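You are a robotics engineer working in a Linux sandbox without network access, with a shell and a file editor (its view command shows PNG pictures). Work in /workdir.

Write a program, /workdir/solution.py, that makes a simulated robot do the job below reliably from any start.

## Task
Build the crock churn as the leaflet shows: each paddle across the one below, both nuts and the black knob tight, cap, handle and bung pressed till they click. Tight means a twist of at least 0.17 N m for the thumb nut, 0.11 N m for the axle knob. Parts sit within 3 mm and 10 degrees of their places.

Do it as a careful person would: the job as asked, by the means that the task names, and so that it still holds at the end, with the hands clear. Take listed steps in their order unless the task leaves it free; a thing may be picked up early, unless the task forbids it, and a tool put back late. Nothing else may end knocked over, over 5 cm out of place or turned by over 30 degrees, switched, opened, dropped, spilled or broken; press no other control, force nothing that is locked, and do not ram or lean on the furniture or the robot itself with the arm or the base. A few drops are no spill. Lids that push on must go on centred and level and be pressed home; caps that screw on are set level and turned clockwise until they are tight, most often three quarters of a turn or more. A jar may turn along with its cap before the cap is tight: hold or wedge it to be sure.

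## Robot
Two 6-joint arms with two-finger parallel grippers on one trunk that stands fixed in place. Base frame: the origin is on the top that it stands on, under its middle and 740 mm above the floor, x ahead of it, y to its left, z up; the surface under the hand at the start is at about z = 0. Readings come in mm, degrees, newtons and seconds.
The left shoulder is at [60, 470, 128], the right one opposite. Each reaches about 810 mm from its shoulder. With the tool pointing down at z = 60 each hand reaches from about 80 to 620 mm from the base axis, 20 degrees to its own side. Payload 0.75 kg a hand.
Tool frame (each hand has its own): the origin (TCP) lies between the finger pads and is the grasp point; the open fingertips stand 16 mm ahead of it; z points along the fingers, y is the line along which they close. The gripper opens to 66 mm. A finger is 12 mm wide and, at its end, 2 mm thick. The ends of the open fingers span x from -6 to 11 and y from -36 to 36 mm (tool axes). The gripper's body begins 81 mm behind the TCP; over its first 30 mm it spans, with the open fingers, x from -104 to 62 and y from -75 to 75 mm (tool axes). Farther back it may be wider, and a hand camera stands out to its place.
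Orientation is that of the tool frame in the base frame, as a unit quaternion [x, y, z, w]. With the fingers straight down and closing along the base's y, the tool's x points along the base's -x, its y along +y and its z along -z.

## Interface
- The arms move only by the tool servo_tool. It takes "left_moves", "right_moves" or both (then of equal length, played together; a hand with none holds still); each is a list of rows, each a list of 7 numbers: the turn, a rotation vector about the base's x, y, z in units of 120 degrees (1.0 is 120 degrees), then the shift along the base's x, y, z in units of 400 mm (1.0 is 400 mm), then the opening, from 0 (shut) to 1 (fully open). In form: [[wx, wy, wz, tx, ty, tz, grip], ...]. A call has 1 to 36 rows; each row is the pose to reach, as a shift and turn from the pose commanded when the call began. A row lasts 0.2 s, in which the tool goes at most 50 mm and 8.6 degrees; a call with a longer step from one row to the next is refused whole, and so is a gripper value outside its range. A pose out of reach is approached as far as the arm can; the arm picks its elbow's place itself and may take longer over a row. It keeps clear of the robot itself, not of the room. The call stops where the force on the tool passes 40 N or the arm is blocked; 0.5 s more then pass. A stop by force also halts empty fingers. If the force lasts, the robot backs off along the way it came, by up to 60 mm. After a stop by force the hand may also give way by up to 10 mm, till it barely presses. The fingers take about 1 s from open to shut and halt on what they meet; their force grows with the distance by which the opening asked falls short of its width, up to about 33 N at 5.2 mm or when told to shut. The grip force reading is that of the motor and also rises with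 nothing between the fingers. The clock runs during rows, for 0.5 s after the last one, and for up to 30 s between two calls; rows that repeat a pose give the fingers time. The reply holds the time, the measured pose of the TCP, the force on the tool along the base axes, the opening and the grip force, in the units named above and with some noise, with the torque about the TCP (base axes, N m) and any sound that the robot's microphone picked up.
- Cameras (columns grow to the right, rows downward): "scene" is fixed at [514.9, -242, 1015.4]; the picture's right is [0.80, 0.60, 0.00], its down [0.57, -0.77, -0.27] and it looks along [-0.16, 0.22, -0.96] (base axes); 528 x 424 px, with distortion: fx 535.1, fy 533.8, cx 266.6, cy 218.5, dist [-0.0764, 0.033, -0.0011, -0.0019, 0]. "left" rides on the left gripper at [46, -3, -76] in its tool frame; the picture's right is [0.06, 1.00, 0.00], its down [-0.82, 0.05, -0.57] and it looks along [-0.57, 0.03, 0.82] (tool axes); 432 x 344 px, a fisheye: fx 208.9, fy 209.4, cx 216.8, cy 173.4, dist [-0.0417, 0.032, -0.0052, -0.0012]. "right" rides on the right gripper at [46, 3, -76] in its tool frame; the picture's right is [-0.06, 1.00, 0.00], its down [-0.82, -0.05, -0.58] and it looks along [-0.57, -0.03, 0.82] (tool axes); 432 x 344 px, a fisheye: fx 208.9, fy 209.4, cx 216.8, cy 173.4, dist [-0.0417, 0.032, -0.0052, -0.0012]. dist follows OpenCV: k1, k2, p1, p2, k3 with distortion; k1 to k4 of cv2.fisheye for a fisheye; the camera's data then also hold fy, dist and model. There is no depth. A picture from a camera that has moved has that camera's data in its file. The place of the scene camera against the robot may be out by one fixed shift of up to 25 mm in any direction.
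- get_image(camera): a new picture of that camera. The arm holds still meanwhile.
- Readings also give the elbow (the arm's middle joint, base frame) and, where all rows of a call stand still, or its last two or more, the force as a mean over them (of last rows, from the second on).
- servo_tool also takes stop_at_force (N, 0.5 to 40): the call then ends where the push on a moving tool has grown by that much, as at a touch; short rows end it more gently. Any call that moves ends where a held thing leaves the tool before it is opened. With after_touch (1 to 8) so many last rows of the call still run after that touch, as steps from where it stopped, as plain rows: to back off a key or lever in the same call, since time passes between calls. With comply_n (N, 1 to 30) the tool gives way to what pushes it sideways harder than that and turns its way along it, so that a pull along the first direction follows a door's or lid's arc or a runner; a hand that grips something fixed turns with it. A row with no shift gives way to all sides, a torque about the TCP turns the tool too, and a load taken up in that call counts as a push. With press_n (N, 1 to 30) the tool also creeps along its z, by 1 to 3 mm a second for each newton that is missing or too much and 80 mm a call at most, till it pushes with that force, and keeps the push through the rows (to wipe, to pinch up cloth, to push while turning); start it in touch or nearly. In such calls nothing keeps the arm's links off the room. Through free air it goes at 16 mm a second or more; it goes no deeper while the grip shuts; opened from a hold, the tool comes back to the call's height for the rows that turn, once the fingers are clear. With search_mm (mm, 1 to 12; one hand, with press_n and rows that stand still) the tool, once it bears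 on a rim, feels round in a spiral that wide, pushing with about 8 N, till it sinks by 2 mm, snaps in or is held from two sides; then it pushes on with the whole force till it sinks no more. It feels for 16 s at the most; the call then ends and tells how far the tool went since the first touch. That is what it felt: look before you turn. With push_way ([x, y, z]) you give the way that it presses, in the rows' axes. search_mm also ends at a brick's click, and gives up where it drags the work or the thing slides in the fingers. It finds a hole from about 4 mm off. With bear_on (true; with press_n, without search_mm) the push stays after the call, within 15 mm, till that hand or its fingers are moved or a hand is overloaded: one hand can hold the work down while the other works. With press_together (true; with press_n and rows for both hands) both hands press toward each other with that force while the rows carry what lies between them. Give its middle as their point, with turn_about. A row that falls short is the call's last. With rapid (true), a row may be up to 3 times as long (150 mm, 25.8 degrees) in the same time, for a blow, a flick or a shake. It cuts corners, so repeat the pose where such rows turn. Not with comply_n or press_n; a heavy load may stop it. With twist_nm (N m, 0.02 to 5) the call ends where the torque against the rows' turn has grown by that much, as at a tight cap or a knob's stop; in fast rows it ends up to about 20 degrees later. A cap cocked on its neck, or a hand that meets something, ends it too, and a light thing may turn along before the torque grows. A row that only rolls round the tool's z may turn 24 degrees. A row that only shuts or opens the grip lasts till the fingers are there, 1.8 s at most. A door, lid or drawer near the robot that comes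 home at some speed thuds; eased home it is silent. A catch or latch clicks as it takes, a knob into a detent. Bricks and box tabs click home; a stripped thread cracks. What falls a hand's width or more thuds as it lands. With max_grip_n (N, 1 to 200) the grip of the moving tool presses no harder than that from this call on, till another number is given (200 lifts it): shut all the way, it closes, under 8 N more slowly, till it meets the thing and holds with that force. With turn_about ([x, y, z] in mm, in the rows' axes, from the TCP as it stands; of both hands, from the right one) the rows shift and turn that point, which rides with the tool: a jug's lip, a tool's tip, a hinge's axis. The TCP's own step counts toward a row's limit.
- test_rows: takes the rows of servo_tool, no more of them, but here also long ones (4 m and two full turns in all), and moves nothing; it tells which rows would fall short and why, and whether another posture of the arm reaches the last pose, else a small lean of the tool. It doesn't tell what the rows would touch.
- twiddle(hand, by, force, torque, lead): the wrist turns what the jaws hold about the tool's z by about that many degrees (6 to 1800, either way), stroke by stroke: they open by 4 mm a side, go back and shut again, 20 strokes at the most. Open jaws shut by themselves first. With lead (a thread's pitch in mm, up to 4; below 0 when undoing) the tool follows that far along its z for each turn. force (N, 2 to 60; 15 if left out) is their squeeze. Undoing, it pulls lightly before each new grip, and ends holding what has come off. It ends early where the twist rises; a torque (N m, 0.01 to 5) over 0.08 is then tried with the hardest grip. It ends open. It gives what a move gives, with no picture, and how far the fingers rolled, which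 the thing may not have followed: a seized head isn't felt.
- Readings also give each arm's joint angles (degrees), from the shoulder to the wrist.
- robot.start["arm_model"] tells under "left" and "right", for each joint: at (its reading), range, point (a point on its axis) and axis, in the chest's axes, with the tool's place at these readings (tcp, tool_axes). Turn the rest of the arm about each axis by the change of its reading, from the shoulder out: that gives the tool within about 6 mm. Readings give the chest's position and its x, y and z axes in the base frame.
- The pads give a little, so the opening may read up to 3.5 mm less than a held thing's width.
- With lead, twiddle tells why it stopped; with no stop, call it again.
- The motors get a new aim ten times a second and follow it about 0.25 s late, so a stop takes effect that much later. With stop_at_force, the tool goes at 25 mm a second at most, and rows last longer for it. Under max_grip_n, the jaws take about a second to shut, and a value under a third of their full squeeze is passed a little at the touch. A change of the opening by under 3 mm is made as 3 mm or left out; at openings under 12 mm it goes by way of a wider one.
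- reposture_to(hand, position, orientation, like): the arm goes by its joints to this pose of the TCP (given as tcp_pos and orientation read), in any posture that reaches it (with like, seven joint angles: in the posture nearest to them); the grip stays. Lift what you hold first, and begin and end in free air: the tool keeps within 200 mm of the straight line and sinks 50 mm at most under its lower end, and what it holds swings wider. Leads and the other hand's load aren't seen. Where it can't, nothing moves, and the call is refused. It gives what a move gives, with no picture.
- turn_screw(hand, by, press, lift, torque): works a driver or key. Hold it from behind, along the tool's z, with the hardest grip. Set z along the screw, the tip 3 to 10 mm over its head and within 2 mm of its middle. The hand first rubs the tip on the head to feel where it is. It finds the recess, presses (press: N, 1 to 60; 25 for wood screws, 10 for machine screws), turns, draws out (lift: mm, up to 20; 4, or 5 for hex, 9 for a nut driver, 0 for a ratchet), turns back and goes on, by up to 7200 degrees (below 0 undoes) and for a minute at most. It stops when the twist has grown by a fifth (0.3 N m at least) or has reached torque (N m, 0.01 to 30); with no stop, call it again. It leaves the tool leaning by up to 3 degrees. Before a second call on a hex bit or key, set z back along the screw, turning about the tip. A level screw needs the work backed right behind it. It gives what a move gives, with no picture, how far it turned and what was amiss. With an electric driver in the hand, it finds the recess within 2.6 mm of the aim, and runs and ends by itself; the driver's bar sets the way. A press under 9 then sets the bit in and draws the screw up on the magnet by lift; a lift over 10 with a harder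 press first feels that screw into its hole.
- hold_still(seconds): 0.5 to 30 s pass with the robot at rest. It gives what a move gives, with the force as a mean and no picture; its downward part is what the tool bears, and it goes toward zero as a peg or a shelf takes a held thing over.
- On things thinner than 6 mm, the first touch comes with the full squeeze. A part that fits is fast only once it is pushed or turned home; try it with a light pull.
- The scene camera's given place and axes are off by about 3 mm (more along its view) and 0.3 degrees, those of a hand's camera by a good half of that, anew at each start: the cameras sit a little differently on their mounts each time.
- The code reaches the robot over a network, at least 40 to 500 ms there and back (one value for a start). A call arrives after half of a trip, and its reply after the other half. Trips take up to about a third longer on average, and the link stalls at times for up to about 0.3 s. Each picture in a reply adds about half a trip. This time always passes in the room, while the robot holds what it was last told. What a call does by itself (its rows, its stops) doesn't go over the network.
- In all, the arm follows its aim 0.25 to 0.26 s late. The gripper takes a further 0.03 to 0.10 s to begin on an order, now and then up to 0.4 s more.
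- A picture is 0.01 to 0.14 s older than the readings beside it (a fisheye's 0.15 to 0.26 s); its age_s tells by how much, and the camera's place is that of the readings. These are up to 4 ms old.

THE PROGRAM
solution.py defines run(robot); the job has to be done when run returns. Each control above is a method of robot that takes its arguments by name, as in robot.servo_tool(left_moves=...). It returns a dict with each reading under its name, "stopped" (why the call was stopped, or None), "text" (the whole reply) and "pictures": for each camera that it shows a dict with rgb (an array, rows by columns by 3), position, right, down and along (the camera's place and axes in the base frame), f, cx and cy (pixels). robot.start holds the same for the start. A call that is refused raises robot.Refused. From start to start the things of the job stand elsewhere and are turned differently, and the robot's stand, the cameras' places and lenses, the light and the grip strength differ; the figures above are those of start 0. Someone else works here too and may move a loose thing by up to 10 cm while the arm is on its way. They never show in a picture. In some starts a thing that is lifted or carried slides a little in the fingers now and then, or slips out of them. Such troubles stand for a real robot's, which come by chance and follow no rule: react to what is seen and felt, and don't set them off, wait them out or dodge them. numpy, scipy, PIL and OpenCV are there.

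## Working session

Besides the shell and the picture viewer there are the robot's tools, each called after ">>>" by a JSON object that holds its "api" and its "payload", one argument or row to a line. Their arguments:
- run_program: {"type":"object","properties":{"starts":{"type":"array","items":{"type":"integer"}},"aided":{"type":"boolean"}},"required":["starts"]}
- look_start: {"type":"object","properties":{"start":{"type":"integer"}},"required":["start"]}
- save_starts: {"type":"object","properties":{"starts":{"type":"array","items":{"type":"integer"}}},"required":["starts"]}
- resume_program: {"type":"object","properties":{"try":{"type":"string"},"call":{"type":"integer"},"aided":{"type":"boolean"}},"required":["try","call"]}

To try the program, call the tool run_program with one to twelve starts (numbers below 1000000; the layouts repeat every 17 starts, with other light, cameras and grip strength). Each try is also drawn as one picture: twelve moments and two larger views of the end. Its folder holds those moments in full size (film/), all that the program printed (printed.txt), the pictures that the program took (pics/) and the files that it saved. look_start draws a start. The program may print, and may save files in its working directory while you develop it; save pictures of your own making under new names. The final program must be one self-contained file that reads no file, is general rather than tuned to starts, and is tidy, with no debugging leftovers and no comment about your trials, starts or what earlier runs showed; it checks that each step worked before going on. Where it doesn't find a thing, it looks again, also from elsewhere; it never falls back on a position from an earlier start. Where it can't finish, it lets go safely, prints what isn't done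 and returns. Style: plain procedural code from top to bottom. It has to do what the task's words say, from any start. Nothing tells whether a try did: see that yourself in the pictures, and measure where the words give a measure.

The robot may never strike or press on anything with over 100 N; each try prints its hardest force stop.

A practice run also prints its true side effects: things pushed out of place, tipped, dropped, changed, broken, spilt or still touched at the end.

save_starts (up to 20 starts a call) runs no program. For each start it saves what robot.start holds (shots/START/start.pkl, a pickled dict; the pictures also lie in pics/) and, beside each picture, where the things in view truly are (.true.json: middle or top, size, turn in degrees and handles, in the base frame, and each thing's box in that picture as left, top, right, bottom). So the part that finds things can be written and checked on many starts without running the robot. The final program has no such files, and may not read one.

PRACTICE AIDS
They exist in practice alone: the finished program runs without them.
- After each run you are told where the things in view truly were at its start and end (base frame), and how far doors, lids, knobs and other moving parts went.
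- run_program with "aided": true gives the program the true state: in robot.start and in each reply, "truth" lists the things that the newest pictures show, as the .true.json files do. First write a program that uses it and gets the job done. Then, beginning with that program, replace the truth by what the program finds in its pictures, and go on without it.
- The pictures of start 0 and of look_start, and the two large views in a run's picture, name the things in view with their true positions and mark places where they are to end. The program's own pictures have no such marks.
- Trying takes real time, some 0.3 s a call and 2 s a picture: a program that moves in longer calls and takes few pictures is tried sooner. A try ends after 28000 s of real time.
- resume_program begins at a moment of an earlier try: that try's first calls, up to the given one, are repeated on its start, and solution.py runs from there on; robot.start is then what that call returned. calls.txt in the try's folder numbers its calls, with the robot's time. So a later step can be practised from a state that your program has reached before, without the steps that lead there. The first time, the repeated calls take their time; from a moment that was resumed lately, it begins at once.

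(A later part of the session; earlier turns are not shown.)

```bash
cd /workdir && cat src/60_grasp.py src/65_survey.py
```

```text
# ---------------------------------------------------------------- choosing a grasp, taking up and setting down

SLIP = np.array([2, .4, 2, .03, .08, .08])             # how far a thing may sit from where the fingers were set on it


def leans_to(most, step=6):
    return np.radians([0] + [s * a for a in range(step, most + 1, step) for s in (1, -1)])


def pose_cost(hand, T, points, world, lift):
    """What it costs to have the tool at T and to lift it from there; inf where that cannot be."""
    qs = [joints(hand, T[:3, 3] + dz * UP, T[:3, :3]) for dz in (0, lift)]
    spare = min(arm_room(hand, q) for q in qs)
    clear = room(apply(T, points), world) if spare > 0 else 0
    if clear < 2:
        return np.inf
    return np.degrees(np.arccos(min(-T[2, 2], 1))) + 40 / min(clear, 12) + 300 / min(spare + 2, 26) + 2 * qs[0][5] ** 2 + max(0, 45 - np.degrees(qs[0][2])) ** 2 / 25


def jaws_free(shape, G, gap):
    """How far the fingers stay from the other parts of the thing that they grip."""
    return distance(shape['beside'], apply(inv(G), hand_points(gap)[:60])).min() if 'beside' in shape else 99


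def grasp_costs(hand, thing, shape, W, gap, lift, leans, falls=(0,), shove=False):
    """What each grasp of a thing at W costs, by jaws and lean, and how far above W the hand has to stay.
    With shove, the closing fingers may turn the thing."""
    world, points = obstacles(thing, W), hand_points(gap)
    costs = np.full((len(shape['jaws']), len(leans)), np.inf)
    stays = np.zeros(costs.shape)
    for i, j in np.ndindex(costs.shape):
        G = grasp(shape, np.radians(shape['jaws'][i]), leans[j])
        T = W @ inv(G)
        if not can_reach(hand, raised(T, falls[-1])) or apply(inv(G), points)[:, 2].min() < shape['floor'] + 1:
            continue
        free = jaws_free(shape, G, gap if shove else shape['width'])
        for fall in falls if free > (2 if shove else .3) else ():
            costs[i, j] = pose_cost(hand, raised(T, fall), points, world, lift - fall) + fall / 4 + 12 / (2 + min(free, 6))
            stays[i, j] = fall
            if np.isfinite(costs[i, j]):
                break
    return costs, stays


def plan_direct(thing, W, job):
    """The best hand and grasp for taking a thing from W straight to its seat."""
    shape, ways, leans = SHAPES[job['name']], [dict(cost=np.inf)], leans_to(job['lean'])
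    jaws = np.array(shape['jaws'])
    turns = jaws[None] - jaws[:, None]
    for hand in HANDS:
        if hand not in job['costs']:
            job['costs'][hand] = grasp_costs(hand, thing, shape, seat(job), shape['width'] + 8, job['clear'] + 22, leans, job['falls'])
        put, stays = job['costs'][hand]
        if np.isfinite(put.min()):
            take = grasp_costs(hand, thing, shape, W, shape['width'] + 18, 45, leans)[0]
            total = take[:, None] + put[None] + np.where(turns % (shape['period'] or 1), np.inf, 0)[..., None]
            i, k, j = np.unravel_index(total.argmin(), total.shape)
            ways.append(dict(cost=total[i, k, j], hand=hand, shape=shape, grasp=grasp(shape, np.radians(jaws[i]), leans[j]),
                             gap=shape['width'] + 18, turn=np.radians(turns[i, k]), fall=stays[k, j]))
    return min(ways, key=lambda way: way['cost'])


def on_board(W, margin=0):
    return all(np.abs((inv(where(part('board'))) @ W)[:2, 3]) < BOARD - margin)


def arm_length(job, P):
    """How far the places P are from the nearest shoulder whose hand can do the job."""
    return np.min([np.linalg.norm(P - S[h]['shoulder'], axis=-1) + 999 * np.isinf(job['costs'][h][0].min()) for h in HANDS], 0)


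def free_spots(thing, job, hand):
    """Places on the board, or on the plate while that lies there, from which a thing is easily brought to its seat."""
    grid = tiles(where(part('board')), BOARD - max(thing['shape']['size'], 35), 5)
    free = np.min([distance(solids, apply(U, grid)) for solids, U in obstacles(thing)], 0) - thing['shape']['size']
    far, spots = np.linalg.norm(grid - S[hand]['shoulder'], axis=1), []
    for k in np.argsort(np.maximum(arm_length(job, grid), 500) + np.maximum(far, 540) - np.minimum(free, 40)):
        if free[k] > 15 and len(spots) < 6 and all(norm(grid[k] - p) > 25 for p in spots):
            spots.append(grid[k])
    plate = part('plate')
    return spots + [apply(where(plate), (x, 0, 10)) for x in (-48, 48) if plate['state'] == 'lying' and plate is not thing]


def plan_spot(thing, job, hand, G):
    """Where to set down a thing that is held as G, so that it can be taken up well; and what that costs."""
    shape, points, puts = thing['shape'], hand_points(thing['shape']['width'] + 14), []
    for p in free_spots(thing, job, hand):
        world, here = obstacles(thing, pose(p)), []
        for yaw in np.radians(ANY):
            spot = flat(*p, yaw)
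            if room(apply(spot, body_points(thing)), world) > 12:
                here.append((pose_cost(hand, spot @ inv(G), points, world, 45), spot))
        puts += sorted(here, key=first)[:3 if shape['period'] else 1]
    puts = [(cost / 3 + min(plan_direct(thing, spot, job)['cost'], arm_length(job, spot[:3, 3])), spot) for cost, spot in puts if np.isfinite(cost)]
    return min(puts + [(np.inf, None)], key=first)


def turned_free(shape, G):
    """A grasp after the closing fingers have turned the thing till they are clear of its other parts."""
    turns = sorted(np.radians(range(-60, 61, 3)), key=abs)
    return next((G @ flat(yaw=a) for a in turns if jaws_free(shape, G @ flat(yaw=a), shape['width']) > 0), G)


def holds(thing):
    """How a thing may be held, with the opening for it, in groups; the later ones are for tight corners."""
    shape = thing['shape']
    groups = [[(shape, 66 if 'beside' in shape else shape['width'] + 22)], [(shape, shape['width'] + 10)]]
    return groups + [[(dict(shape, **end), end['width'] + 9) for end in shape.get('ends', [])]]


def plan_relay(thing, job):
    """The easiest grasp of a thing by any hand, however it leans, for moving it to a better spot."""
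    ways, leans = [dict(cost=np.inf)], leans_to(54, 3)
    for group in holds(thing):
        for (shape, gap), hand in product(group, HANDS):
            take = grasp_costs(hand, thing, shape, where(thing), gap, 45, leans, shove=True)[0]
            i, j = np.unravel_index(take.argmin(), take.shape)
            if np.isfinite(take[i, j]):
                G = grasp(shape, np.radians(shape['jaws'][i]), leans[j])
                cost, spot = plan_spot(thing, job, hand, turned_free(shape, G))
                ways.append(dict(cost=take[i, j] + cost, hand=hand, shape=shape, grasp=G, gap=gap, spot=spot))
        if any(np.isfinite(way['cost']) for way in ways):
            break
    return min(ways, key=lambda way: way['cost'])


def use(hand):
    """Get the other arm out of the way."""
    park(HANDS[1 - HANDS.index(hand)])


def look_at(P, hands=HANDS, least=150):
    """Take a picture of the place P with a hand's camera, from as near as is safe."""
    ways, world, points = [], obstacles(), hand_points(66)
    for hand, swing, lean, rise in product(hands, np.radians(range(-90, 91, 30)), np.radians([0, 15, 30]), (0, 30, 60, 100)):
        R = pointing(heading(hand, P) + swing, lean)
        sight, eye = R @ (-.34, 0, .94), R @ S[hand]['mount'][:3, 3]
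        T = pose(P - eye + sight * (max(least, P[2] + 50) + rise + eye[2] - P[2]) / sight[2], R)
        if can_reach(hand, T) and room(apply(T, points), world) > 15:
            far = np.abs(reading_for(hand, T) - S[hand]['q']).max()
            ways.append((pose_cost(hand, T, points, world, 0) + rise / 3 + 5 * far, hand, T))
    if not ways:
        raise Trouble('no hand can look there')
    _, hand, T = min(ways, key=first)
    use(hand)
    travel(hand, T, grip=1.)
    return dict(look(hand), place=P)


def find_again(thing, hand, radius, span):
    if not see_lying(look(hand), thing, radius, span):
        raise Trouble('the %s is not where it was' % thing['name'])


def mind_held(view, thing, spread):
    if see_held(view, thing, spread) < GOOD:
        raise Trouble('the %s cannot be made out in the fingers' % thing['name'])


def take_up(thing, way):
    """Take a thing up; false if it turns out to lie otherwise than the grasp was planned for."""
    hand, shape, G, planned = way['hand'], way['shape'], way['grasp'], where(thing)
    arm, clear = S[hand], shape['top'] + 3 - shape['floor']
    use(hand)
    travel(hand, raised(planned @ inv(G), max(45, clear + 15)), grip=way['gap'] / 66)
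    find_again(thing, hand, 25, 180 if shape['size'] < 40 else 20)
    moved = apart(planned, where(thing))
    if norm(moved[:2]) > 15 or abs(moved[5]) > np.radians(10):
        return False
    settle(hand, where(thing) @ inv(G), PINCH, clear, 15)
    find_again(thing, hand, 6, 6)
    for stand in S['things']:
        if stand['name'] == STANDS.get(thing['name']) and norm((where(stand) - where(thing))[:3, 3]) < 30:
            stand['pose'] = thing['pose']
    T = where(thing) @ inv(G)
    settle(hand, T, PINCH, clear)
    lower(hand, T)
    G = inv(tool(hand)) @ where(thing)
    set_jaws(hand, 0)
    if abs(arm['gap'] + 1.5 - shape['width']) > 4:
        raise Trouble('the fingers missed the %s' % thing['name'])
    G[1, 3] -= apply(G, np.r_[shape.get('at', (0, 0)), shape['floor'] + 8])[1]
    thing.update(state='held', hand=hand, shape=shape, origin=where(thing), pose=turned_free(shape, G))
    arm['held'] = thing
    go(hand, lifted_clear(hand, raised(T, 30)), 10)
    mind_held(look(hand), thing, SLIP)
    return True


def let_go(thing, state, W, gap):
    hand = thing['hand']
    set_jaws(hand, gap)
    S[hand]['held'] = None
    thing.update(state=state, shape=SHAPES[thing['name']], pose=inv(base() if state == 'built' else board()) @ W)


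def set_down(thing, job, spot):
    """Lay a held thing where it is best taken up again; failing that, on the given spot."""
    hand = thing['hand']
    if norm((where(thing) - seat(job))[:2, 3]) < 20 and height_of(thing, job) < job['clear'] + 15:
        rise(hand, job['clear'] + 20 - height_of(thing, job), 8)
    cost, best = plan_spot(thing, job, hand, thing['pose'])
    spot = best if np.isfinite(cost) and thing['name'] != 'shaft' else spot
    travel(hand, raised(spot, 25) @ inv(thing['pose']))
    see_held(look(hand), thing, SLIP)
    go(hand, raised(spot, 4) @ inv(thing['pose']), 10)
    go(hand, raised(spot, -3) @ inv(thing['pose']), 3, learn=False)
    W = where(thing)
    let_go(thing, 'lying', flat(W[0, 3], W[1, 3], spot[2, 3], yaw_of(W)), thing['shape']['width'] + 14)
    rise(hand, 40, 12)


# ---------------------------------------------------------------- finding everything

SURE = .5                                              # the score from which a thing counts as found


def new_thing(name, T, state='lying'):
    return dict(name=name, shape=SHAPES[name], pose=T, state=state)


def upright(T, z):
    return flat(T[0, 3], T[1, 3], z, yaw_of(T))


def unfold():
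    """From the start, with nothing known yet: raise the hands and swing them out to the sides."""
    for hand in HANDS:
        reposture(hand, S[hand]['q'])
        high = lifted(hand, S[hand]['q'], 340 - tool(hand)[2, 3])
        follow(hand, arc(hand, S[hand]['q'], high, 40) + arc(hand, high, reading_for(hand, parking(hand)), 40))


def likeliest(view, shape, W, half, span, most):
    """The best matches of an upright shape in a rectangle round W, turned by up to span degrees from it."""
    C, yaws = camera(view), yaws_near(shape, yaw_of(W), span)
    radius = min(max(norm((C - W)[:3, 3]) / (20 if shape['face'] > 22 else 9), 30), max(half))
    found = [match for P in tiles(W, half, radius / 1.2) for match in search(view, C, shape, flat(*P), radius, yaws)]
    best = []
    for _, T in sorted(found, key=first, reverse=True):
        if len(best) < most and all(norm((T - U)[:3, 3]) > 6 for U in best):
            best.append(T)
    return best


def find_crock(view):
    def tried(T):
        S['x'][SLOT['churn']:][:3] = T[0, 3], T[1, 3], yaw_of(T)
        return measure(view, part('crock'), FIXED, learn=False)[1]
    tried(max(likeliest(view, SHAPES['crock'], board() @ flat(380), (260, 330), 90, 6), key=tried, default=base()))
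    return measure(view, part('crock'), FIXED)[1] > SURE


def find_fixture(view, thing, guesses, half, span):
    """Find the board or the leaflet near one of the guesses; true if it was found."""
    def tried(T):
        return measure(view, dict(thing, pose=inv(board()) @ T), np.array([20, 20, .3, .002, .002, .05]), learn=False)[::-1]
    found = [tried(T) for W in guesses for T in likeliest(view, thing['shape'], W, half, span, 8)]
    score, T = max(found + [(SURE, None)], key=first)
    if score > SURE:
        thing['pose'] = upright(T, thing['pose'][2, 3])
    return score > SURE


def find_ground(view):
    """Find the crock, the board under it and the leaflet beside it, which tells the churn's back from its front."""
    if not (find_crock(view) and find_fixture(view, part('board'), [base()], (120, 120), 12)):
        return False
    sides = [base() @ flat(yaw=a) @ flat(0, 240, -10) for a in (0, np.pi)]
    facing = [W for W in sides if (inv(W) @ camera(view))[:3, 3] @ (0, -.87, .5) > 300]
    if not find_fixture(view, part('leaflet'), facing, (130, 70), 14):
        return False
    S['x'][SLOT['churn'] + 2] += np.pi * (abs(wrap(yaw_of(where(part('leaflet'))) - yaw_of(base()))) > np.pi / 2)
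    return True


def calibrate(hand):
    """Learn anew how an arm truly stands, from the churn as its camera sees it."""
    mark, i = S['landmark'], SLOT[hand] + np.arange(9)
    S['cov'][i, i] += ARM_DOUBT ** 2
    for least, enough in ((150, .62), (230, .55), (190, .47)):
        view, W = look_over(apply(base(), 84 * UP), [hand], least), where(mark)
        guesses = [T for dz in range(-24, 25, 8)
                   for _, T in search(view, camera(view), mark['shape'], raised(W, dz), 40, yaws_near(mark['shape'], yaw_of(W), 12), 2)]
        score, guess = max([(measure(view, mark, FIXED, T, learn=False)[1], T) for T in guesses] + [(0, W)], key=first)
        if score > enough:
            return measure(view, mark, FIXED, guess)
    raise Trouble('the churn cannot be made out from the %s hand' % hand)


def get_bearings(start):
    """Find the ground plan in the scene camera, then bring that and both hands to terms on the crock."""
    S['things'] = [new_thing('crock', flat(), 'built'), new_thing('board', flat(), 'fixed'), new_thing('leaflet', flat(z=-10), 'fixed')]
    S['landmark'] = part('crock')
    start_filter(start)
    unfold()
    for reply in (None, start):
        start_filter(start)
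        view = look('scene', reply)
        if find_ground(view):
            break
    else:
        raise Trouble('the crock and the leaflet cannot be found')
    for hand in sorted(HANDS, key=lambda hand: -norm(S[hand]['shoulder'] - where(part('leaflet'))[:3, 3])):
        fixtures = [(thing, inv(camera(view)) @ where(thing)) for thing in (part('board'), part('leaflet'))]
        calibrate(hand)
        see_landmark(view)
        for thing, T in fixtures:
            find_fixture(view, thing, [upright(camera(view) @ T, where(thing)[2, 3])], (25, 25), 2)
    S['stood'] = base()


def look_over(P, hands=HANDS, least=150):
    """Look at a place, keeping over anything that may stand on the board."""
    S['things'].append(new_thing('headroom', part('board')['pose'], 'fixed'))
    try:
        return look_at(P, hands, least)
    finally:
        S['things'].pop()


def off_tint(view, shape, T):
    """By how much the colours of a thing's top, at T in the camera's axes, miss those of its kind."""
    if 'tint' not in shape:
        return 0
    if 'ground' not in view:
        uv = pixels(view, apply(inv(camera(view)), tiles(where(part('board')), BOARD - 10, 6)))
        view['ground'] = np.median(sample(view['image'], uv[sample(view['clear'], uv, cv2.INTER_NEAREST) > 0]), 0)
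    P = np.vstack([shape['top'] * UP, ring(.55 * shape['size'], shape['top'])[:, :3]])
    top = np.log((sample(view['image'], pixels(view, apply(T, P))) + 8) / (view['ground'] + 8))
    r, g, b = np.median(top[1:], 0)
    tint = np.array([(r + g + b) / 3, r - g, g - b, top[0].mean() - (r + g + b) / 3])
    return min(2 * np.abs(tint - np.clip(tint, *shape['tint'])).sum(), .4)


def judged(views, name, W):
    """A thing supposed at W, scored and placed by the three views that show that place best."""
    W = W if on_board(W) else upright(W, board()[2, 3] - 10)
    thing, shape = new_thing(name, inv(board()) @ W), SHAPES[name]

    def worth(view):
        T = inv(camera(view)) @ W
        seen = len(seen_edges(view, shape, T, hiders(view, thing))[0]) / len(outline(shape, inv(T)[:3, 3]))
        return (view['f'] / norm(T[:3, 3])) ** 2 * max(seen - .6, 1e-6) * (T[2, 3] > 0)
    marks = []
    for weight, view in sorted(((worth(view), view) for view in views), key=first, reverse=True)[:3]:
        C = camera(view)
        for _, U in search(view, C, shape, W, 14, yaws_near(shape, yaw_of(W), 180 if shape['size'] < 40 else 6), 1):
            T, _, score = fit(view, shape, inv(C) @ U, LOOSE + (0, 0, 2, .01, .01, 0), hiders(view, thing))
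            marks.append((weight, score - off_tint(view, shape, T) - .015 * max(abs((C @ T - W)[2, 3]) - 4, 0), C @ T))
    score = sum(weight * score for weight, score, _ in marks) / (sum(map(first, marks)) + 1e-3) - .12 * (not on_board(W))
    return dict(thing, score=score, pose=upright(marks[0][2] if marks else W, thing['pose'][2, 3]))


def stands_free(thing):
    """Whether a thing could stand there: outside the crock, in nothing but its own stand, and not in the air."""
    stand = next((t for t in S['things'] if t['name'] == STANDS.get(thing['name'])), None)
    W, world = where(thing), obstacles(stand)
    P = apply(W, np.vstack([body_points(thing), (0, 0, 0)]) * (.8, .8, 0))
    if thing['pose'][2, 3] > 15:
        return room(P + 4 * UP, world) > -1 and room(P[-1:] - 4 * UP, world) < 0
    return room(P + 4 * UP, world) > -1 and norm((W - base())[:2, 3]) > 60


def proposals(view, name, count):
    """Where a view suggests things of a kind: on the board, and on the plate or, for that itself, on its rack."""
    W = where(part('board'))
    areas = [(W, BOARD + 30)] if view['name'] == 'scene' else [(upright(pose(view['place']), W[2, 3]), (130, 130))]
    if name == 'plate':
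        areas += [(raised(W, 12), half) for W, half in areas]
    else:
        areas += [(raised(where(t), 10), (80, 56)) for t in S['things'] if t['name'] == 'plate']
    return [T for W, half in areas for T in likeliest(view, SHAPES[name], W, half, 180, count + (4 if view['name'] == 'scene' else 1))]


def take_stock(views, wanted):
    """Find the wanted things, the large ones first. The scene camera proposes, and where that fails the hands do."""
    def missing(name):
        return wanted.count(name) - len(lying(name))
    S['things'] = [t for t in S['things'] if t['state'] != 'lying']
    for kinds in (['plate'], ['wheel'], ['paddle'], ['shaft'], [name for name in SHAPES if 'tint' in SHAPES[name]]):
        found = []
        for sources, enough in ((views[:1], SURE + .06), (views[1:], SURE - .04)):
            found += [judged(views, name, W) for name in kinds if missing(name)
                      for view in sources for W in proposals(view, name, missing(name))]
            for thing in sorted(found, key=lambda t: -t['score']):
                if thing['score'] > enough and missing(thing['name']) and stands_free(thing):
                    S['things'].append(thing)


def survey(todo):
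    """Find the parts for the jobs still to do: from afar with the arms out of the way, then from close above."""
    for hand in HANDS:
        park(hand)
    views = [look('scene')]
    see_landmark(views[0])
    for P in sorted(tiles(where(part('board')), BOARD, 100), key=lambda P: P[1]):
        try:
            views.append(look_over(P))
        except Trouble as trouble:
            print('Passing over a part of the board: %s.' % trouble)
    take_stock(views, [job['name'] for job in todo])
    for job in todo:
        job['costs'] = {}
    for name, stand in STANDS.items():
        if lying(name) and all(t['name'] != stand for t in S['things']):
            S['things'].append(new_thing(stand, part(name)['pose'], 'fixed'))
```

```bash
cd /workdir && cat src/70_build.py src/80_run.py
```

```text
# ---------------------------------------------------------------- putting the parts together

PLAY = dict(crock=np.array([.5, .5, .1, .001, .001, .008]), shaft=np.array([.3, .3, .1, .02, .02, .02]),
            wheel=np.array([.5, .5, .3, .01, .01, .1]))        # how far these may shift within the churn


def new_job(name, on, rel, entry, level, clear, finish=None, lean=6, falls=(0,), twist=0.):
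    """A part's seat is at rel on another. Counted from there, it meets its seat's mouth at the height entry,
    is surely in below level, and is free of everything at clear."""
    return dict(locals(), costs={}, thing=None, turn=0., fall=0, finished=False)


def seat(job):
    return where(part(job['on'])) @ job['rel']


def over(thing, job, height):
    """The tool's pose with the held thing so high over its seat."""
    return seat(job) @ flat(z=height, yaw=job['turn']) @ inv(thing['pose'])


def height_of(thing, job):
    return (inv(seat(job)) @ where(thing))[2, 3]


def plan_way(thing, job):
    """Straight to its seat if that is easy enough, else by way of a better spot. The shaft cannot stand by itself."""
    direct = plan_direct(thing, where(thing), job)
    relay = plan_relay(thing, job) if direct['cost'] > 60 and thing['name'] != 'shaft' else direct
    return relay if relay['cost'] < direct['cost'] else direct


def choose(job):
    """The nearest part for a job that can be grasped, and the way to do it."""
    for thing in sorted(lying(job['name']), key=lambda t: (t is not job['thing'], norm((where(t) - seat(job))[:2, 3]))):
        way = plan_way(thing, job)
        if np.isfinite(way['cost']):
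            return thing, way
    raise Trouble('no hand can get at the %s' % job['name'])


def fetch(job):
    """Get a part for the job into a hand that can put it in."""
    for _ in range(6):
        job['thing'], way = choose(job)
        if take_up(job['thing'], way):
            if 'spot' not in way:
                return job.update(turn=way['turn'], fall=way['fall'])
            set_down(job['thing'], job, way['spot'])
    raise Trouble('no hand can bring the %s to its place' % job['name'])


def see_churn(view, radius=0):
    if see_landmark(view, radius) < GOOD:
        raise Trouble('the churn is not where it was')


def make_sure_it_fits(thing, job):
    hand, T = thing['hand'], over(thing, job, job['fall'])
    points = apply(T, hand_points(S[hand]['gap']))
    if not (can_reach(hand, T) and can_reach(hand, over(thing, job, job['clear'] + 8))) or room(points, obstacles(thing, seat(job))) < -1:
        raise Trouble('the %s sits askew in the fingers' % thing['name'])


def sight(thing, job, radius=0):
    """Look at the held thing and at its seat, both in one picture."""
    hand, on = thing['hand'], part(job['on'])
    view = look(hand)
    mind_held(view, thing, SLIP / 2)
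    (see_landmark if thing['name'] == 'plate' else see_churn)(view, radius)
    if on is not S['landmark']:
        see_built(view, on, PLAY[job['on']])
    make_sure_it_fits(thing, job)


def hover(thing, job):
    """Hold the thing just over its seat's mouth."""
    settle(thing['hand'], over(thing, job, job['entry']), thing['pose'][:3, 3], job['clear'] - job['entry'] + 8)


def touch(thing, job, dx, dy):
    """Lower the thing at its seat's mouth, so far aside along the tool's axes, and farther if it seems to be going in.
    Gives the height at which it stops."""
    hand = thing['hand']
    T = pose(tool(hand)[:3, :3] @ (dx, dy, 0)) @ over(thing, job, job['entry'])
    dip(hand, T, thing['pose'][:3, 3], -7, free=False)
    if job['level'] <= height_of(thing, job) < job['entry'] - 1.5:
        dip(hand, T, thing['pose'][:3, 3], -11, free=False)
    return height_of(thing, job)


def engage(thing, job):
    """Bring the thing and get it past the mouth of its seat; where it stands on the rim, look and try beside."""
    hand, S['clicked'] = thing['hand'], False
    loosen(1.5)
    make_sure_it_fits(thing, job)
    travel(hand, over(thing, job, max(job['clear'] + 28, 122 - seat(job)[2, 3])))
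    sight(thing, job, 20)
    hover(thing, job)
    for dx, dy in ((0, 0), (0, 0), (1.1, 0), (-1.1, 0), (0, 1.1), (0, -1.1), (0, 0), (2, 0), (-2, 0)):
        sight(thing, job)
        hover(thing, job)
        if touch(thing, job, dx, dy) < job['level']:
            return
        dip(hand, over(thing, job, job['entry']), thing['pose'][:3, 3], job['clear'] - job['entry'] + 10, 5)
        loosen(1)
    raise Trouble('the %s does not go on' % thing['name'])


def release(thing, job, height=0.):
    hand = thing['hand']
    let_go(thing, 'built', seat(job) @ flat(z=height, yaw=job['turn']), thing['shape']['width'] + 8)
    rise(hand, job['clear'] - job['fall'] + 20, 12)


def slide_home(thing, job):
    hand = thing['hand']
    go(hand, raised(tool(hand), (job['fall'] or -3) - height_of(thing, job)), 5, learn=False)
    release(thing, job)


def roll(hand, by, step=22):
    """Roll the tool about the pads' middle by so many degrees, clockwise from behind. Gives the torque it ends with."""
    arm, n = S[hand], int(abs(by) / step) + 1
    p, R = chain(hand, arm['aim'])[2:]
    axis, pivot = R[:, 2], R[:, 0] * PINCH[0]
    rows = [[*(axis * by / 120 * (i + 1) / n).tolist(), 0, 0, 0, arm['grip']] for i in range(n)]
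    reply = note(S['robot'].servo_tool(**{hand + '_moves': rows}, turn_about=pivot.tolist()))
    Q = turn(axis * np.radians(by))
    arm['aim'] = joints(hand, p + pivot - Q @ pivot, Q @ R)
    if fell_short(reply):
        lose_aim(hand)
    return -np.array(reply[hand + '_wrist_torque']) @ axis


def mesh_home(thing, job):
    """Where the wheel's teeth stand on the pinion's, rock it till it sinks."""
    hand = thing['hand']
    go(hand, raised(tool(hand), -3 - height_of(thing, job)), 4, learn=False)
    for by in (6, -12, 18, -24, 30, -36, 42):
        if height_of(thing, job) < 5:
            break
        roll(hand, by, 4)
    go(hand, over(thing, job, -3), 3, learn=False)
    release(thing, job)


def astray(thing):
    """How far the pads' middle is off a part's axis."""
    return norm((apply(tool(thing['hand']), PINCH) - where(thing)[:3, 3])[:2])


def wind_back(thing):
    """Roll the open fingers back as far as they go. Gives what the wrist's own friction reads on the way."""
    hand = thing['hand']
    if S[hand]['lost'] or astray(thing) > 3.5:
        rise(hand, 30)
    if S[hand]['lost']:
        reposture(hand, S[hand]['q'])
    by = -155 - np.degrees(S[hand]['aim'][5])
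    n = int(abs(by) / 109) + 1
    return [-roll(hand, by / n) for _ in range(n) if by < -10]


def straddle(thing, job):
    """Set the open fingers evenly round a part that sits on its thread."""
    hand = thing['hand']
    loosen(1.5)
    view = look(hand)
    see_churn(view)
    thing['pose'] = inv(base()) @ seat(job) @ flat(z=height_of(thing, job))
    if see_built(view, thing, np.array([1.5, 1.5, 1.5, .02, .02, .01])) < GOOD - .12:
        raise Trouble('the %s is not on its thread' % thing['name'])
    T = pose(np.r_[where(thing)[:2, 3], seat(job)[2, 3] + 9], about(2, yaw_of(tool(hand))) @ about(0, np.pi)) @ pose(-PINCH)
    off = apart(tool(hand), T)
    if astray(thing) > 3.5 or off[2] > 8 or norm(off[3:]) > np.radians(2.2):
        rise(hand, max(18 - off[2], 1))
        settle(hand, T, PINCH, 10)
    elif astray(thing) > 1.1 or abs(off[2]) > 2.5:
        dip(hand, T, PINCH, 7)
    else:
        return
    lower(hand, T)


def spin(thing, friction):
    """One quick stroke with a light grip; false if it met resistance."""
    hand = thing['hand']
    set_jaws(hand, 0, max_grip_n=11)
    for _ in range(4):
        if roll(hand, 76) - friction > .13 or S[hand]['lost'] or astray(thing) > 4:
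            return False
    return True


def tighten(thing, twist, friction):
    """One stroke in small steps with the hardest grip; true once the twist is reached."""
    hand, felt, hard = thing['hand'], [0, 0], 0
    set_jaws(hand, 0)
    while S[hand]['aim'][5] < 2.6 and not S[hand]['lost'] and hard < 10 and astray(thing) < 5:
        felt.append(roll(hand, 3 if felt[-1] > .075 else 11) - friction)
        hard += felt[-1] > .1
        if min(felt[-2:]) > twist or felt[-1] > twist + .07:
            return True
    return False


def screw_home(thing, job):
    hand, gap = thing['hand'], thing['shape']['width'] + 13
    if thing['state'] == 'held':
        let_go(thing, 'built', seat(job) @ flat(z=height_of(thing, job)), gap)
    else:
        use(hand)
        travel(hand, raised(where(thing), 40) @ inv(grasp(thing['shape'], heading(hand, where(thing)[:3, 3]) + np.pi / 2, 0)), gap / 66)
    friction, free = [], True
    for _ in range(16):
        friction += wind_back(thing)
        straddle(thing, job)
        if abs(wrap(yaw_of(base()) - yaw_of(S['stood']))) > np.radians(20):
            raise Trouble('the crock turns along with the %s' % thing['name'])
        if free and height_of(thing, job) > 1.7:
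            free, tight = spin(thing, np.median(friction or [.12])), False
        else:
            free, tight = True, tighten(thing, job['twist'], np.median(friction or [.12]))
        set_jaws(hand, gap, max_grip_n=200)
        if tight:
            return rise(hand, 30)
    raise Trouble('the %s does not get tight' % thing['name'])


def bear_down(hand, force):
    """Lead shoulder and elbow so that the tool bears straight down with about that force; the wrist keeps its aim."""
    arm = S[hand]
    lever = np.array([chain(hand, arm['q'] + e)[2][2] - chain(hand, arm['q'])[2][2] for e in np.eye(6)[1:3] * 1e-5]) / 1e-2
    aim = arm['aim'].copy()
    aim[1:3] = arm['q'][1:3] + arm['lag'][1:3, 0] - force * lever / STIFFNESS
    return send(hand, spaced(hand, list(np.linspace(arm['aim'], aim, 5)[1:])) + [aim] * 2)


def press(hand, most, way):
    """Bear down ever harder, till it clicks, the force reads most, or the tool has sunk by more than the way."""
    floor = tool(hand)[2, 3] - way
    for force in range(4, most + 3, 3):
        reply = bear_down(hand, force)
        if S['clicked'] or reply['stopped'] or reply[hand + '_wrist_force'][2] > most or tool(hand)[2, 3] < floor:
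            break
    bear_down(hand, 0)


def poke(thing, job):
    """Press on a part's top with the shut fingertips of the hand that gets there best."""
    points, world, P = hand_points(0), obstacles(thing), apply(where(thing), thing['shape']['top'] * UP)
    ways = [(hand, pointing(heading(hand, P) + swing, 0)) for hand in HANDS for swing in np.radians(range(-90, 91, 30))]
    hand, R = min(ways, key=lambda way: pose_cost(way[0], pose(P, way[1]) @ pose(-TIP), points, world, 30) + 15 * (way[0] != thing['hand']))
    use(hand)
    travel(hand, pose(P + 25 * UP, R) @ pose(-TIP), grip=.6)
    loosen(1.5)
    view = look(hand)
    see_churn(view, 8)
    if see_built(view, thing, np.array([1.5, 1.5, 1, .07, .07, .01])) < GOOD or height_of(thing, job) > job['level'] + 2:
        raise Trouble('the %s does not stand in its seat' % thing['name'])
    set_jaws(hand, 0)
    T = pose(apply(where(thing), thing['shape']['top'] * UP), R) @ pose(-TIP)
    settle(hand, T, TIP, 10)
    dip(hand, T, TIP, -4, free=False)
    if norm((tool(hand) - T)[:3, 3]) < 6:
        press(hand, 33, 10)
    rise(hand, 25)


def press_home(thing, job):
    """Press a part in, first in the fingers and then, harder, with their tips, till it clicks."""
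    if thing['state'] == 'held':
        dip(thing['hand'], over(thing, job, 0), thing['pose'][:3, 3], -2, free=False)
        press(thing['hand'], 9, 8)
        release(thing, job, max(height_of(thing, job), 0))
    for _ in range(2):
        if not S['clicked']:
            poke(thing, job)
    if not S['clicked']:
        raise Trouble('the %s does not click' % thing['name'])
    thing['pose'] = inv(base()) @ seat(job)


def inspect(thing, hands, least=150):
    """Look at a part of the churn from close above."""
    view = look_at(apply(where(thing), thing['shape']['top'] * UP), hands, least)
    loosen(1.5)
    see_churn(view, 8)
    return view


def cover(plate):
    """From now on the plate stands for the churn; find the studs and the shaft against it."""
    shaft = part('shaft')
    shaft['pose'] = flat(z=8, yaw=wrap(yaw_of(S['top paddle']['pose']), np.pi / 2))
    S['landmark'] = plate
    view = inspect(shaft, [plate['hand']])
    see_built(view, part('crock'), 2 * PLAY['crock'])
    see_built(view, shaft, PLAY['shaft'])


def is_home(thing, job):
    off = apart(seat(job) @ flat(yaw=job['turn']), where(thing))
    return norm(off[:2]) < 4 and abs(off[2]) < 5


def check(thing, job):
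    """Make sure that a part sits in its place."""
    if thing['name'] == 'plate':
        return cover(thing)
    score = see_built(inspect(thing, [thing['hand']]), thing, np.array([1, 1, 2.5, .01, .01, .1]))
    if score < GOOD or not is_home(thing, job):
        raise Trouble('the %s is not in its place' % thing['name'])


def jobs():
    return ([new_job('shaft', 'crock', flat(z=8), 14, 11, 14, slide_home, 18)]
            + [new_job('paddle', 'shaft', flat(z=19.5 + 13 * i, yaw=i * np.pi / 2), 78.5 - 13 * i, 75 - 13 * i, 88.5 - 13 * i,
                       slide_home, falls=range(0, 41, 5)) for i in range(4)]
            + [new_job('plate', 'crock', flat(z=84.5), 20, 17, 32, slide_home, 18)]
            + [new_job('nut', 'crock', flat(x, 0, 95), 9, 7.5, 9, screw_home, 0, twist=.22) for x in (-70, 70)]
            + [new_job('pinion', 'shaft', flat(z=87), 10, 6.8, 21, slide_home),
               new_job('cap', 'shaft', flat(z=100), 8, 5.5, 8, press_home),
               new_job('wheel', 'plate', flat(0, 45.5, 10), 21, 18, 31, mesh_home),
               new_job('knob', 'plate', flat(0, 45.5, 33.3), 8, 6.6, 8, screw_home, 0, twist=.16),
               new_job('handle', 'wheel', flat(0, 23.7, 8), 12.5, 9.5, 26, press_home),
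               new_job('bung', 'plate', flat(0, -37.1, 13.5), 8, 8.2, 8, press_home)])


# ---------------------------------------------------------------- the whole job, and what to do when a step fails

def free_hands(job):
    """Put down or let go of what the hands have, and lift them clear."""
    for hand in HANDS:
        arm, thing = S[hand], S[hand]['held']
        if thing and grips_it(hand):
            set_down(thing, job, thing['origin'])
        elif thing:
            arm['held'], thing['state'] = None, 'lying'
        if tool(hand)[2, 3] < 220:
            set_jaws(hand, max(arm['gap'], SHAPES[job['name']]['width'] + 10) * (arm['gap'] > 3), max_grip_n=200)
            rise(hand, 45)


def look_at_seat(job):
    """The best match of the part on its seat, at any height, with its score."""
    home = inv(base()) @ seat(job) @ flat(yaw=job['turn'])
    view = inspect(new_thing(job['name'], home, 'built'), HANDS, 190)
    things = [new_thing(job['name'], raised(home, height), 'built') for height in np.arange(0, job['entry'] + 5, 5)]
    return max(((see_built(view, thing, np.array([1.5, 1.5, 2.5, .05, .05, .15])), thing) for thing in things), key=first)


def recover(job, todo, doubt_arms):
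    """After trouble, find out where the part has got to: onto its seat, or somewhere on the board."""
    thing, hand = job['thing'], job['thing'].get('hand')
    was_held = thing['state'] == 'held' and grips_it(hand)
    if was_held and thing['name'] == 'shaft':
        return rise(hand, 20)
    free_hands(job)
    if doubt_arms:
        for side in HANDS:
            calibrate(side)
    if was_held:
        return
    thing['state'] = 'lying'
    S['things'] = [t for t in S['things'] if t is not thing]
    score, found = look_at_seat(job) if hand else (0, None)
    if score < SURE + .15:
        survey(todo)
        others = lying(job['name'])
        if score < GOOD or len(others) == [j['name'] for j in todo].count(job['name']) and min(t['score'] for t in others) > score:
            job['finished'] = False
            return
    job['thing'] = dict(found, hand=hand)
    S['things'].append(job['thing'])
    resumable = job['finish'] in (screw_home, press_home) and height_of(found, job) < job['level'] + 2
    if not is_home(found, job):
        job['finished'] = False
    if not (resumable or is_home(found, job)):
        job['thing'].update(state='lying', pose=inv(board()) @ upright(where(found), where(found)[2, 3]))


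def put_in(job, todo):
    """Fetch a job's part, put it in and check it; a part that is on its seat already is only finished."""
    if job['thing'] is None or job['thing']['state'] == 'lying':
        if not lying(job['name']):
            survey(todo)
        if not lying(job['name']):
            raise Trouble('the %s cannot be found' % job['name'])
        fetch(job)
    thing = job['thing']
    if thing['state'] == 'held':
        engage(thing, job)
    if not job['finished'] and (thing['state'] == 'held' or job['finish'] in (screw_home, press_home)):
        job['finish'](thing, job)
    job['finished'] = True
    check(thing, job)
    if thing['name'] == 'paddle':
        S['top paddle'] = thing


def insist(job, todo):
    """Do a job, with a few fresh tries after trouble; true if it is done."""
    for attempt in range(8):
        try:
            if attempt and job['thing']:
                recover(job, todo, attempt == 3)
            put_in(job, todo)
            return True
        except (Trouble, S['robot'].Refused) as trouble:
            print('Trouble with the %s: %s.' % (job['name'], trouble))
    return False


def withdraw(job):
    """Leave the hands empty and clear. What cannot be put back is lowered where it is till it touches."""
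    try:
        free_hands(job)
    except (Trouble, S['robot'].Refused):
        for hand in HANDS:
            thing, S[hand]['held'] = S[hand]['held'], None
            if thing:
                go(hand, raised(tool(hand), (board() - where(thing))[2, 3]), 8, learn=False, stop_at_force=20)
                let_go(thing, 'lying', where(thing), 66)
                rise(hand, 60)


def run(robot):
    S.clear()
    S['robot'], todo = robot, jobs()
    for hand in HANDS:
        new_arm(robot.start, hand)
    note(robot.start)
    try:
        get_bearings(robot.start)
        while todo and insist(todo[0], todo):
            todo.pop(0)
        if todo:
            withdraw(todo[0])
        for hand in HANDS:
            park(hand)
    except (Trouble, robot.Refused) as trouble:
        print('Stopped: %s.' % trouble)
    print('Not done: %s.' % ', '.join(job['name'] for job in todo) if todo else 'The churn is built.')
```

```bash
cd /workdir && cat dev/spy.py | head -120; cat dev/u.py; cat show; ls runs/030_start200 | head; sed -n 1,5p runs/030_start200/trace.txt | cut -c1-200
```

```text
import pickle, os, time
LOG=[]
class Spy:
    def __init__(s, r):
        s.r=r; s.start=r.start; s.Refused=r.Refused
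        LOG.append(('start',{},r.start))
    def __getattr__(s, n):
        f=getattr(s.r,n)
        def g(**k):
            o=f(**k); LOG.append((n,k,o)); return o
        return g
def dump():
    pickle.dump(LOG,open('log.pkl','wb'))
np.set_printoptions(suppress=True,precision=2,linewidth=200)
_run=run
def _L(): return ' '.join('%s %.2f %s'%(t['name'],t.get('score',0),(inv(base())@where(t))[:3,3].round().astype(int).tolist()+[round(np.degrees(yaw_of(inv(base())@where(t))))]) for t in S['things'] if t['state']=='lying')
traced('survey',lambda r,*a:'cpu %.0f %s'%(time.process_time(),_L()))
traced('find_ground',lambda r,v:'%s board %s leaflet %s'%(r,B(where(part('board'))),B(where(part('leaflet')))))
traced('get_bearings',lambda r,v:'board %s leaflet %s'%(B(where(part('board'))),B(where(part('leaflet')))))
traced('look_at_seat',lambda r,j:'%.2f %s'%(r[0],B(where(r[1]))))
traced('calibrate',lambda r,h:'%s %.2f %s'%(h,r[1],np.degrees(S['x'][SLOT[h]:][:9]).round(1)))
traced('recover',lambda r,j,t,d:'%s finished %s'%(j['thing']['state'],j['finished']))
traced('plan_way',lambda r,t,j:'%s %s cost %.0f %s'%(t['name'],r.get('hand'),r['cost'],'relay gap %.0f'%r['gap'] if 'spot' in r else ''))
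_put_in=put_in; _recover=recover; _insist=insist
def loud(f):
    def g(*a):
        try: return f(*a)
        except Exception as e:
            tb=[x.name for x in traceback.extract_tb(e.__traceback__) if x.name not in('g',)]
            print('TROUBLE',repr(e) if not isinstance(e,Trouble) else e,'@',now(),'#%d'%(len(LOG)-1),'/'.join(tb),extra(S['reply'])); raise
    return g
put_in=loud(_put_in); recover=loud(_recover)
def insist(job,todo):
    print('-----',14-len(todo),job['name']); r=_insist(job,todo)
    if r and CK: S['todo']=todo[1:]; checkpoint(job['name'])
    return r
def run(robot):
    robot=Spy(robot)
    try:
        if robot.start['time_s']>0:
            S['robot']=robot; restore(robot); S['calls0']=0; todo=S['todo']
            for j in todo: j['finish']=globals()[j['finish']] if isinstance(j['finish'],str) else j['finish']
            while len(todo)>LEFT and insist(todo[0],todo): todo.pop(0)
            for h in HANDS: park(h)
        else: _run(robot)
        look('scene')
    except Exception: print(traceback.format_exc()); _print('CRASH',traceback.format_exc()[-300:])
    finally: dump()
def checkpoint(tag):
    d={k:v for k,v in S.items() if k not in('robot',)}; d['todo']=[dict(j,finish=j['finish'].__name__) for j in d['todo']]
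    n=max(i for i,x in enumerate(LOG) if 'left_tcp_pos' in x[2])
    pickle.dump(d,open('/workdir/ck/%s.pkl'%key(S['reply']),'wb')); print('== CHECKPOINT',tag,'call',n,'t',now())
CK=True; LEFT=0
#!/bin/sh
# show RUN FROM TO : compact trace
grep -v "^ *File\|~~\|\^\^\|Traceback\|^    \|^$\|CHECKPOINT" runs/$1/trace.txt | awk -v a="$2" -v b="$3" '{t=$1+0; if(t>0) T=t; if(T>=a && T<=b) print}' | cut -c1-${4:-170}
calls.txt
film
film.png
fits.pkl
log.pkl
pics
printed.txt
solution.py
trace.txt
  10.7 #7 find_ground True board [-2.2 -42.0 0.0 | tilt 0.0 0.0 yaw -179.8] leaflet [-9.2 230.7 -10.0 | tilt 0.0 0.0 yaw -3.0]
  24.7 #9 travel left miss [-2.2  0.3 -8.4]
  24.7 #10 calibrate left 0.81 [ 0.1  0.   0.1  2.7  1.5  1.6 -0.   0.1  0. ]
  24.7 #10 see_landmark 0.87 [325.3 -50.  136.1   9.9]
  30.8 #12 travel left miss [ 1.6 -1.2  3.8]
```

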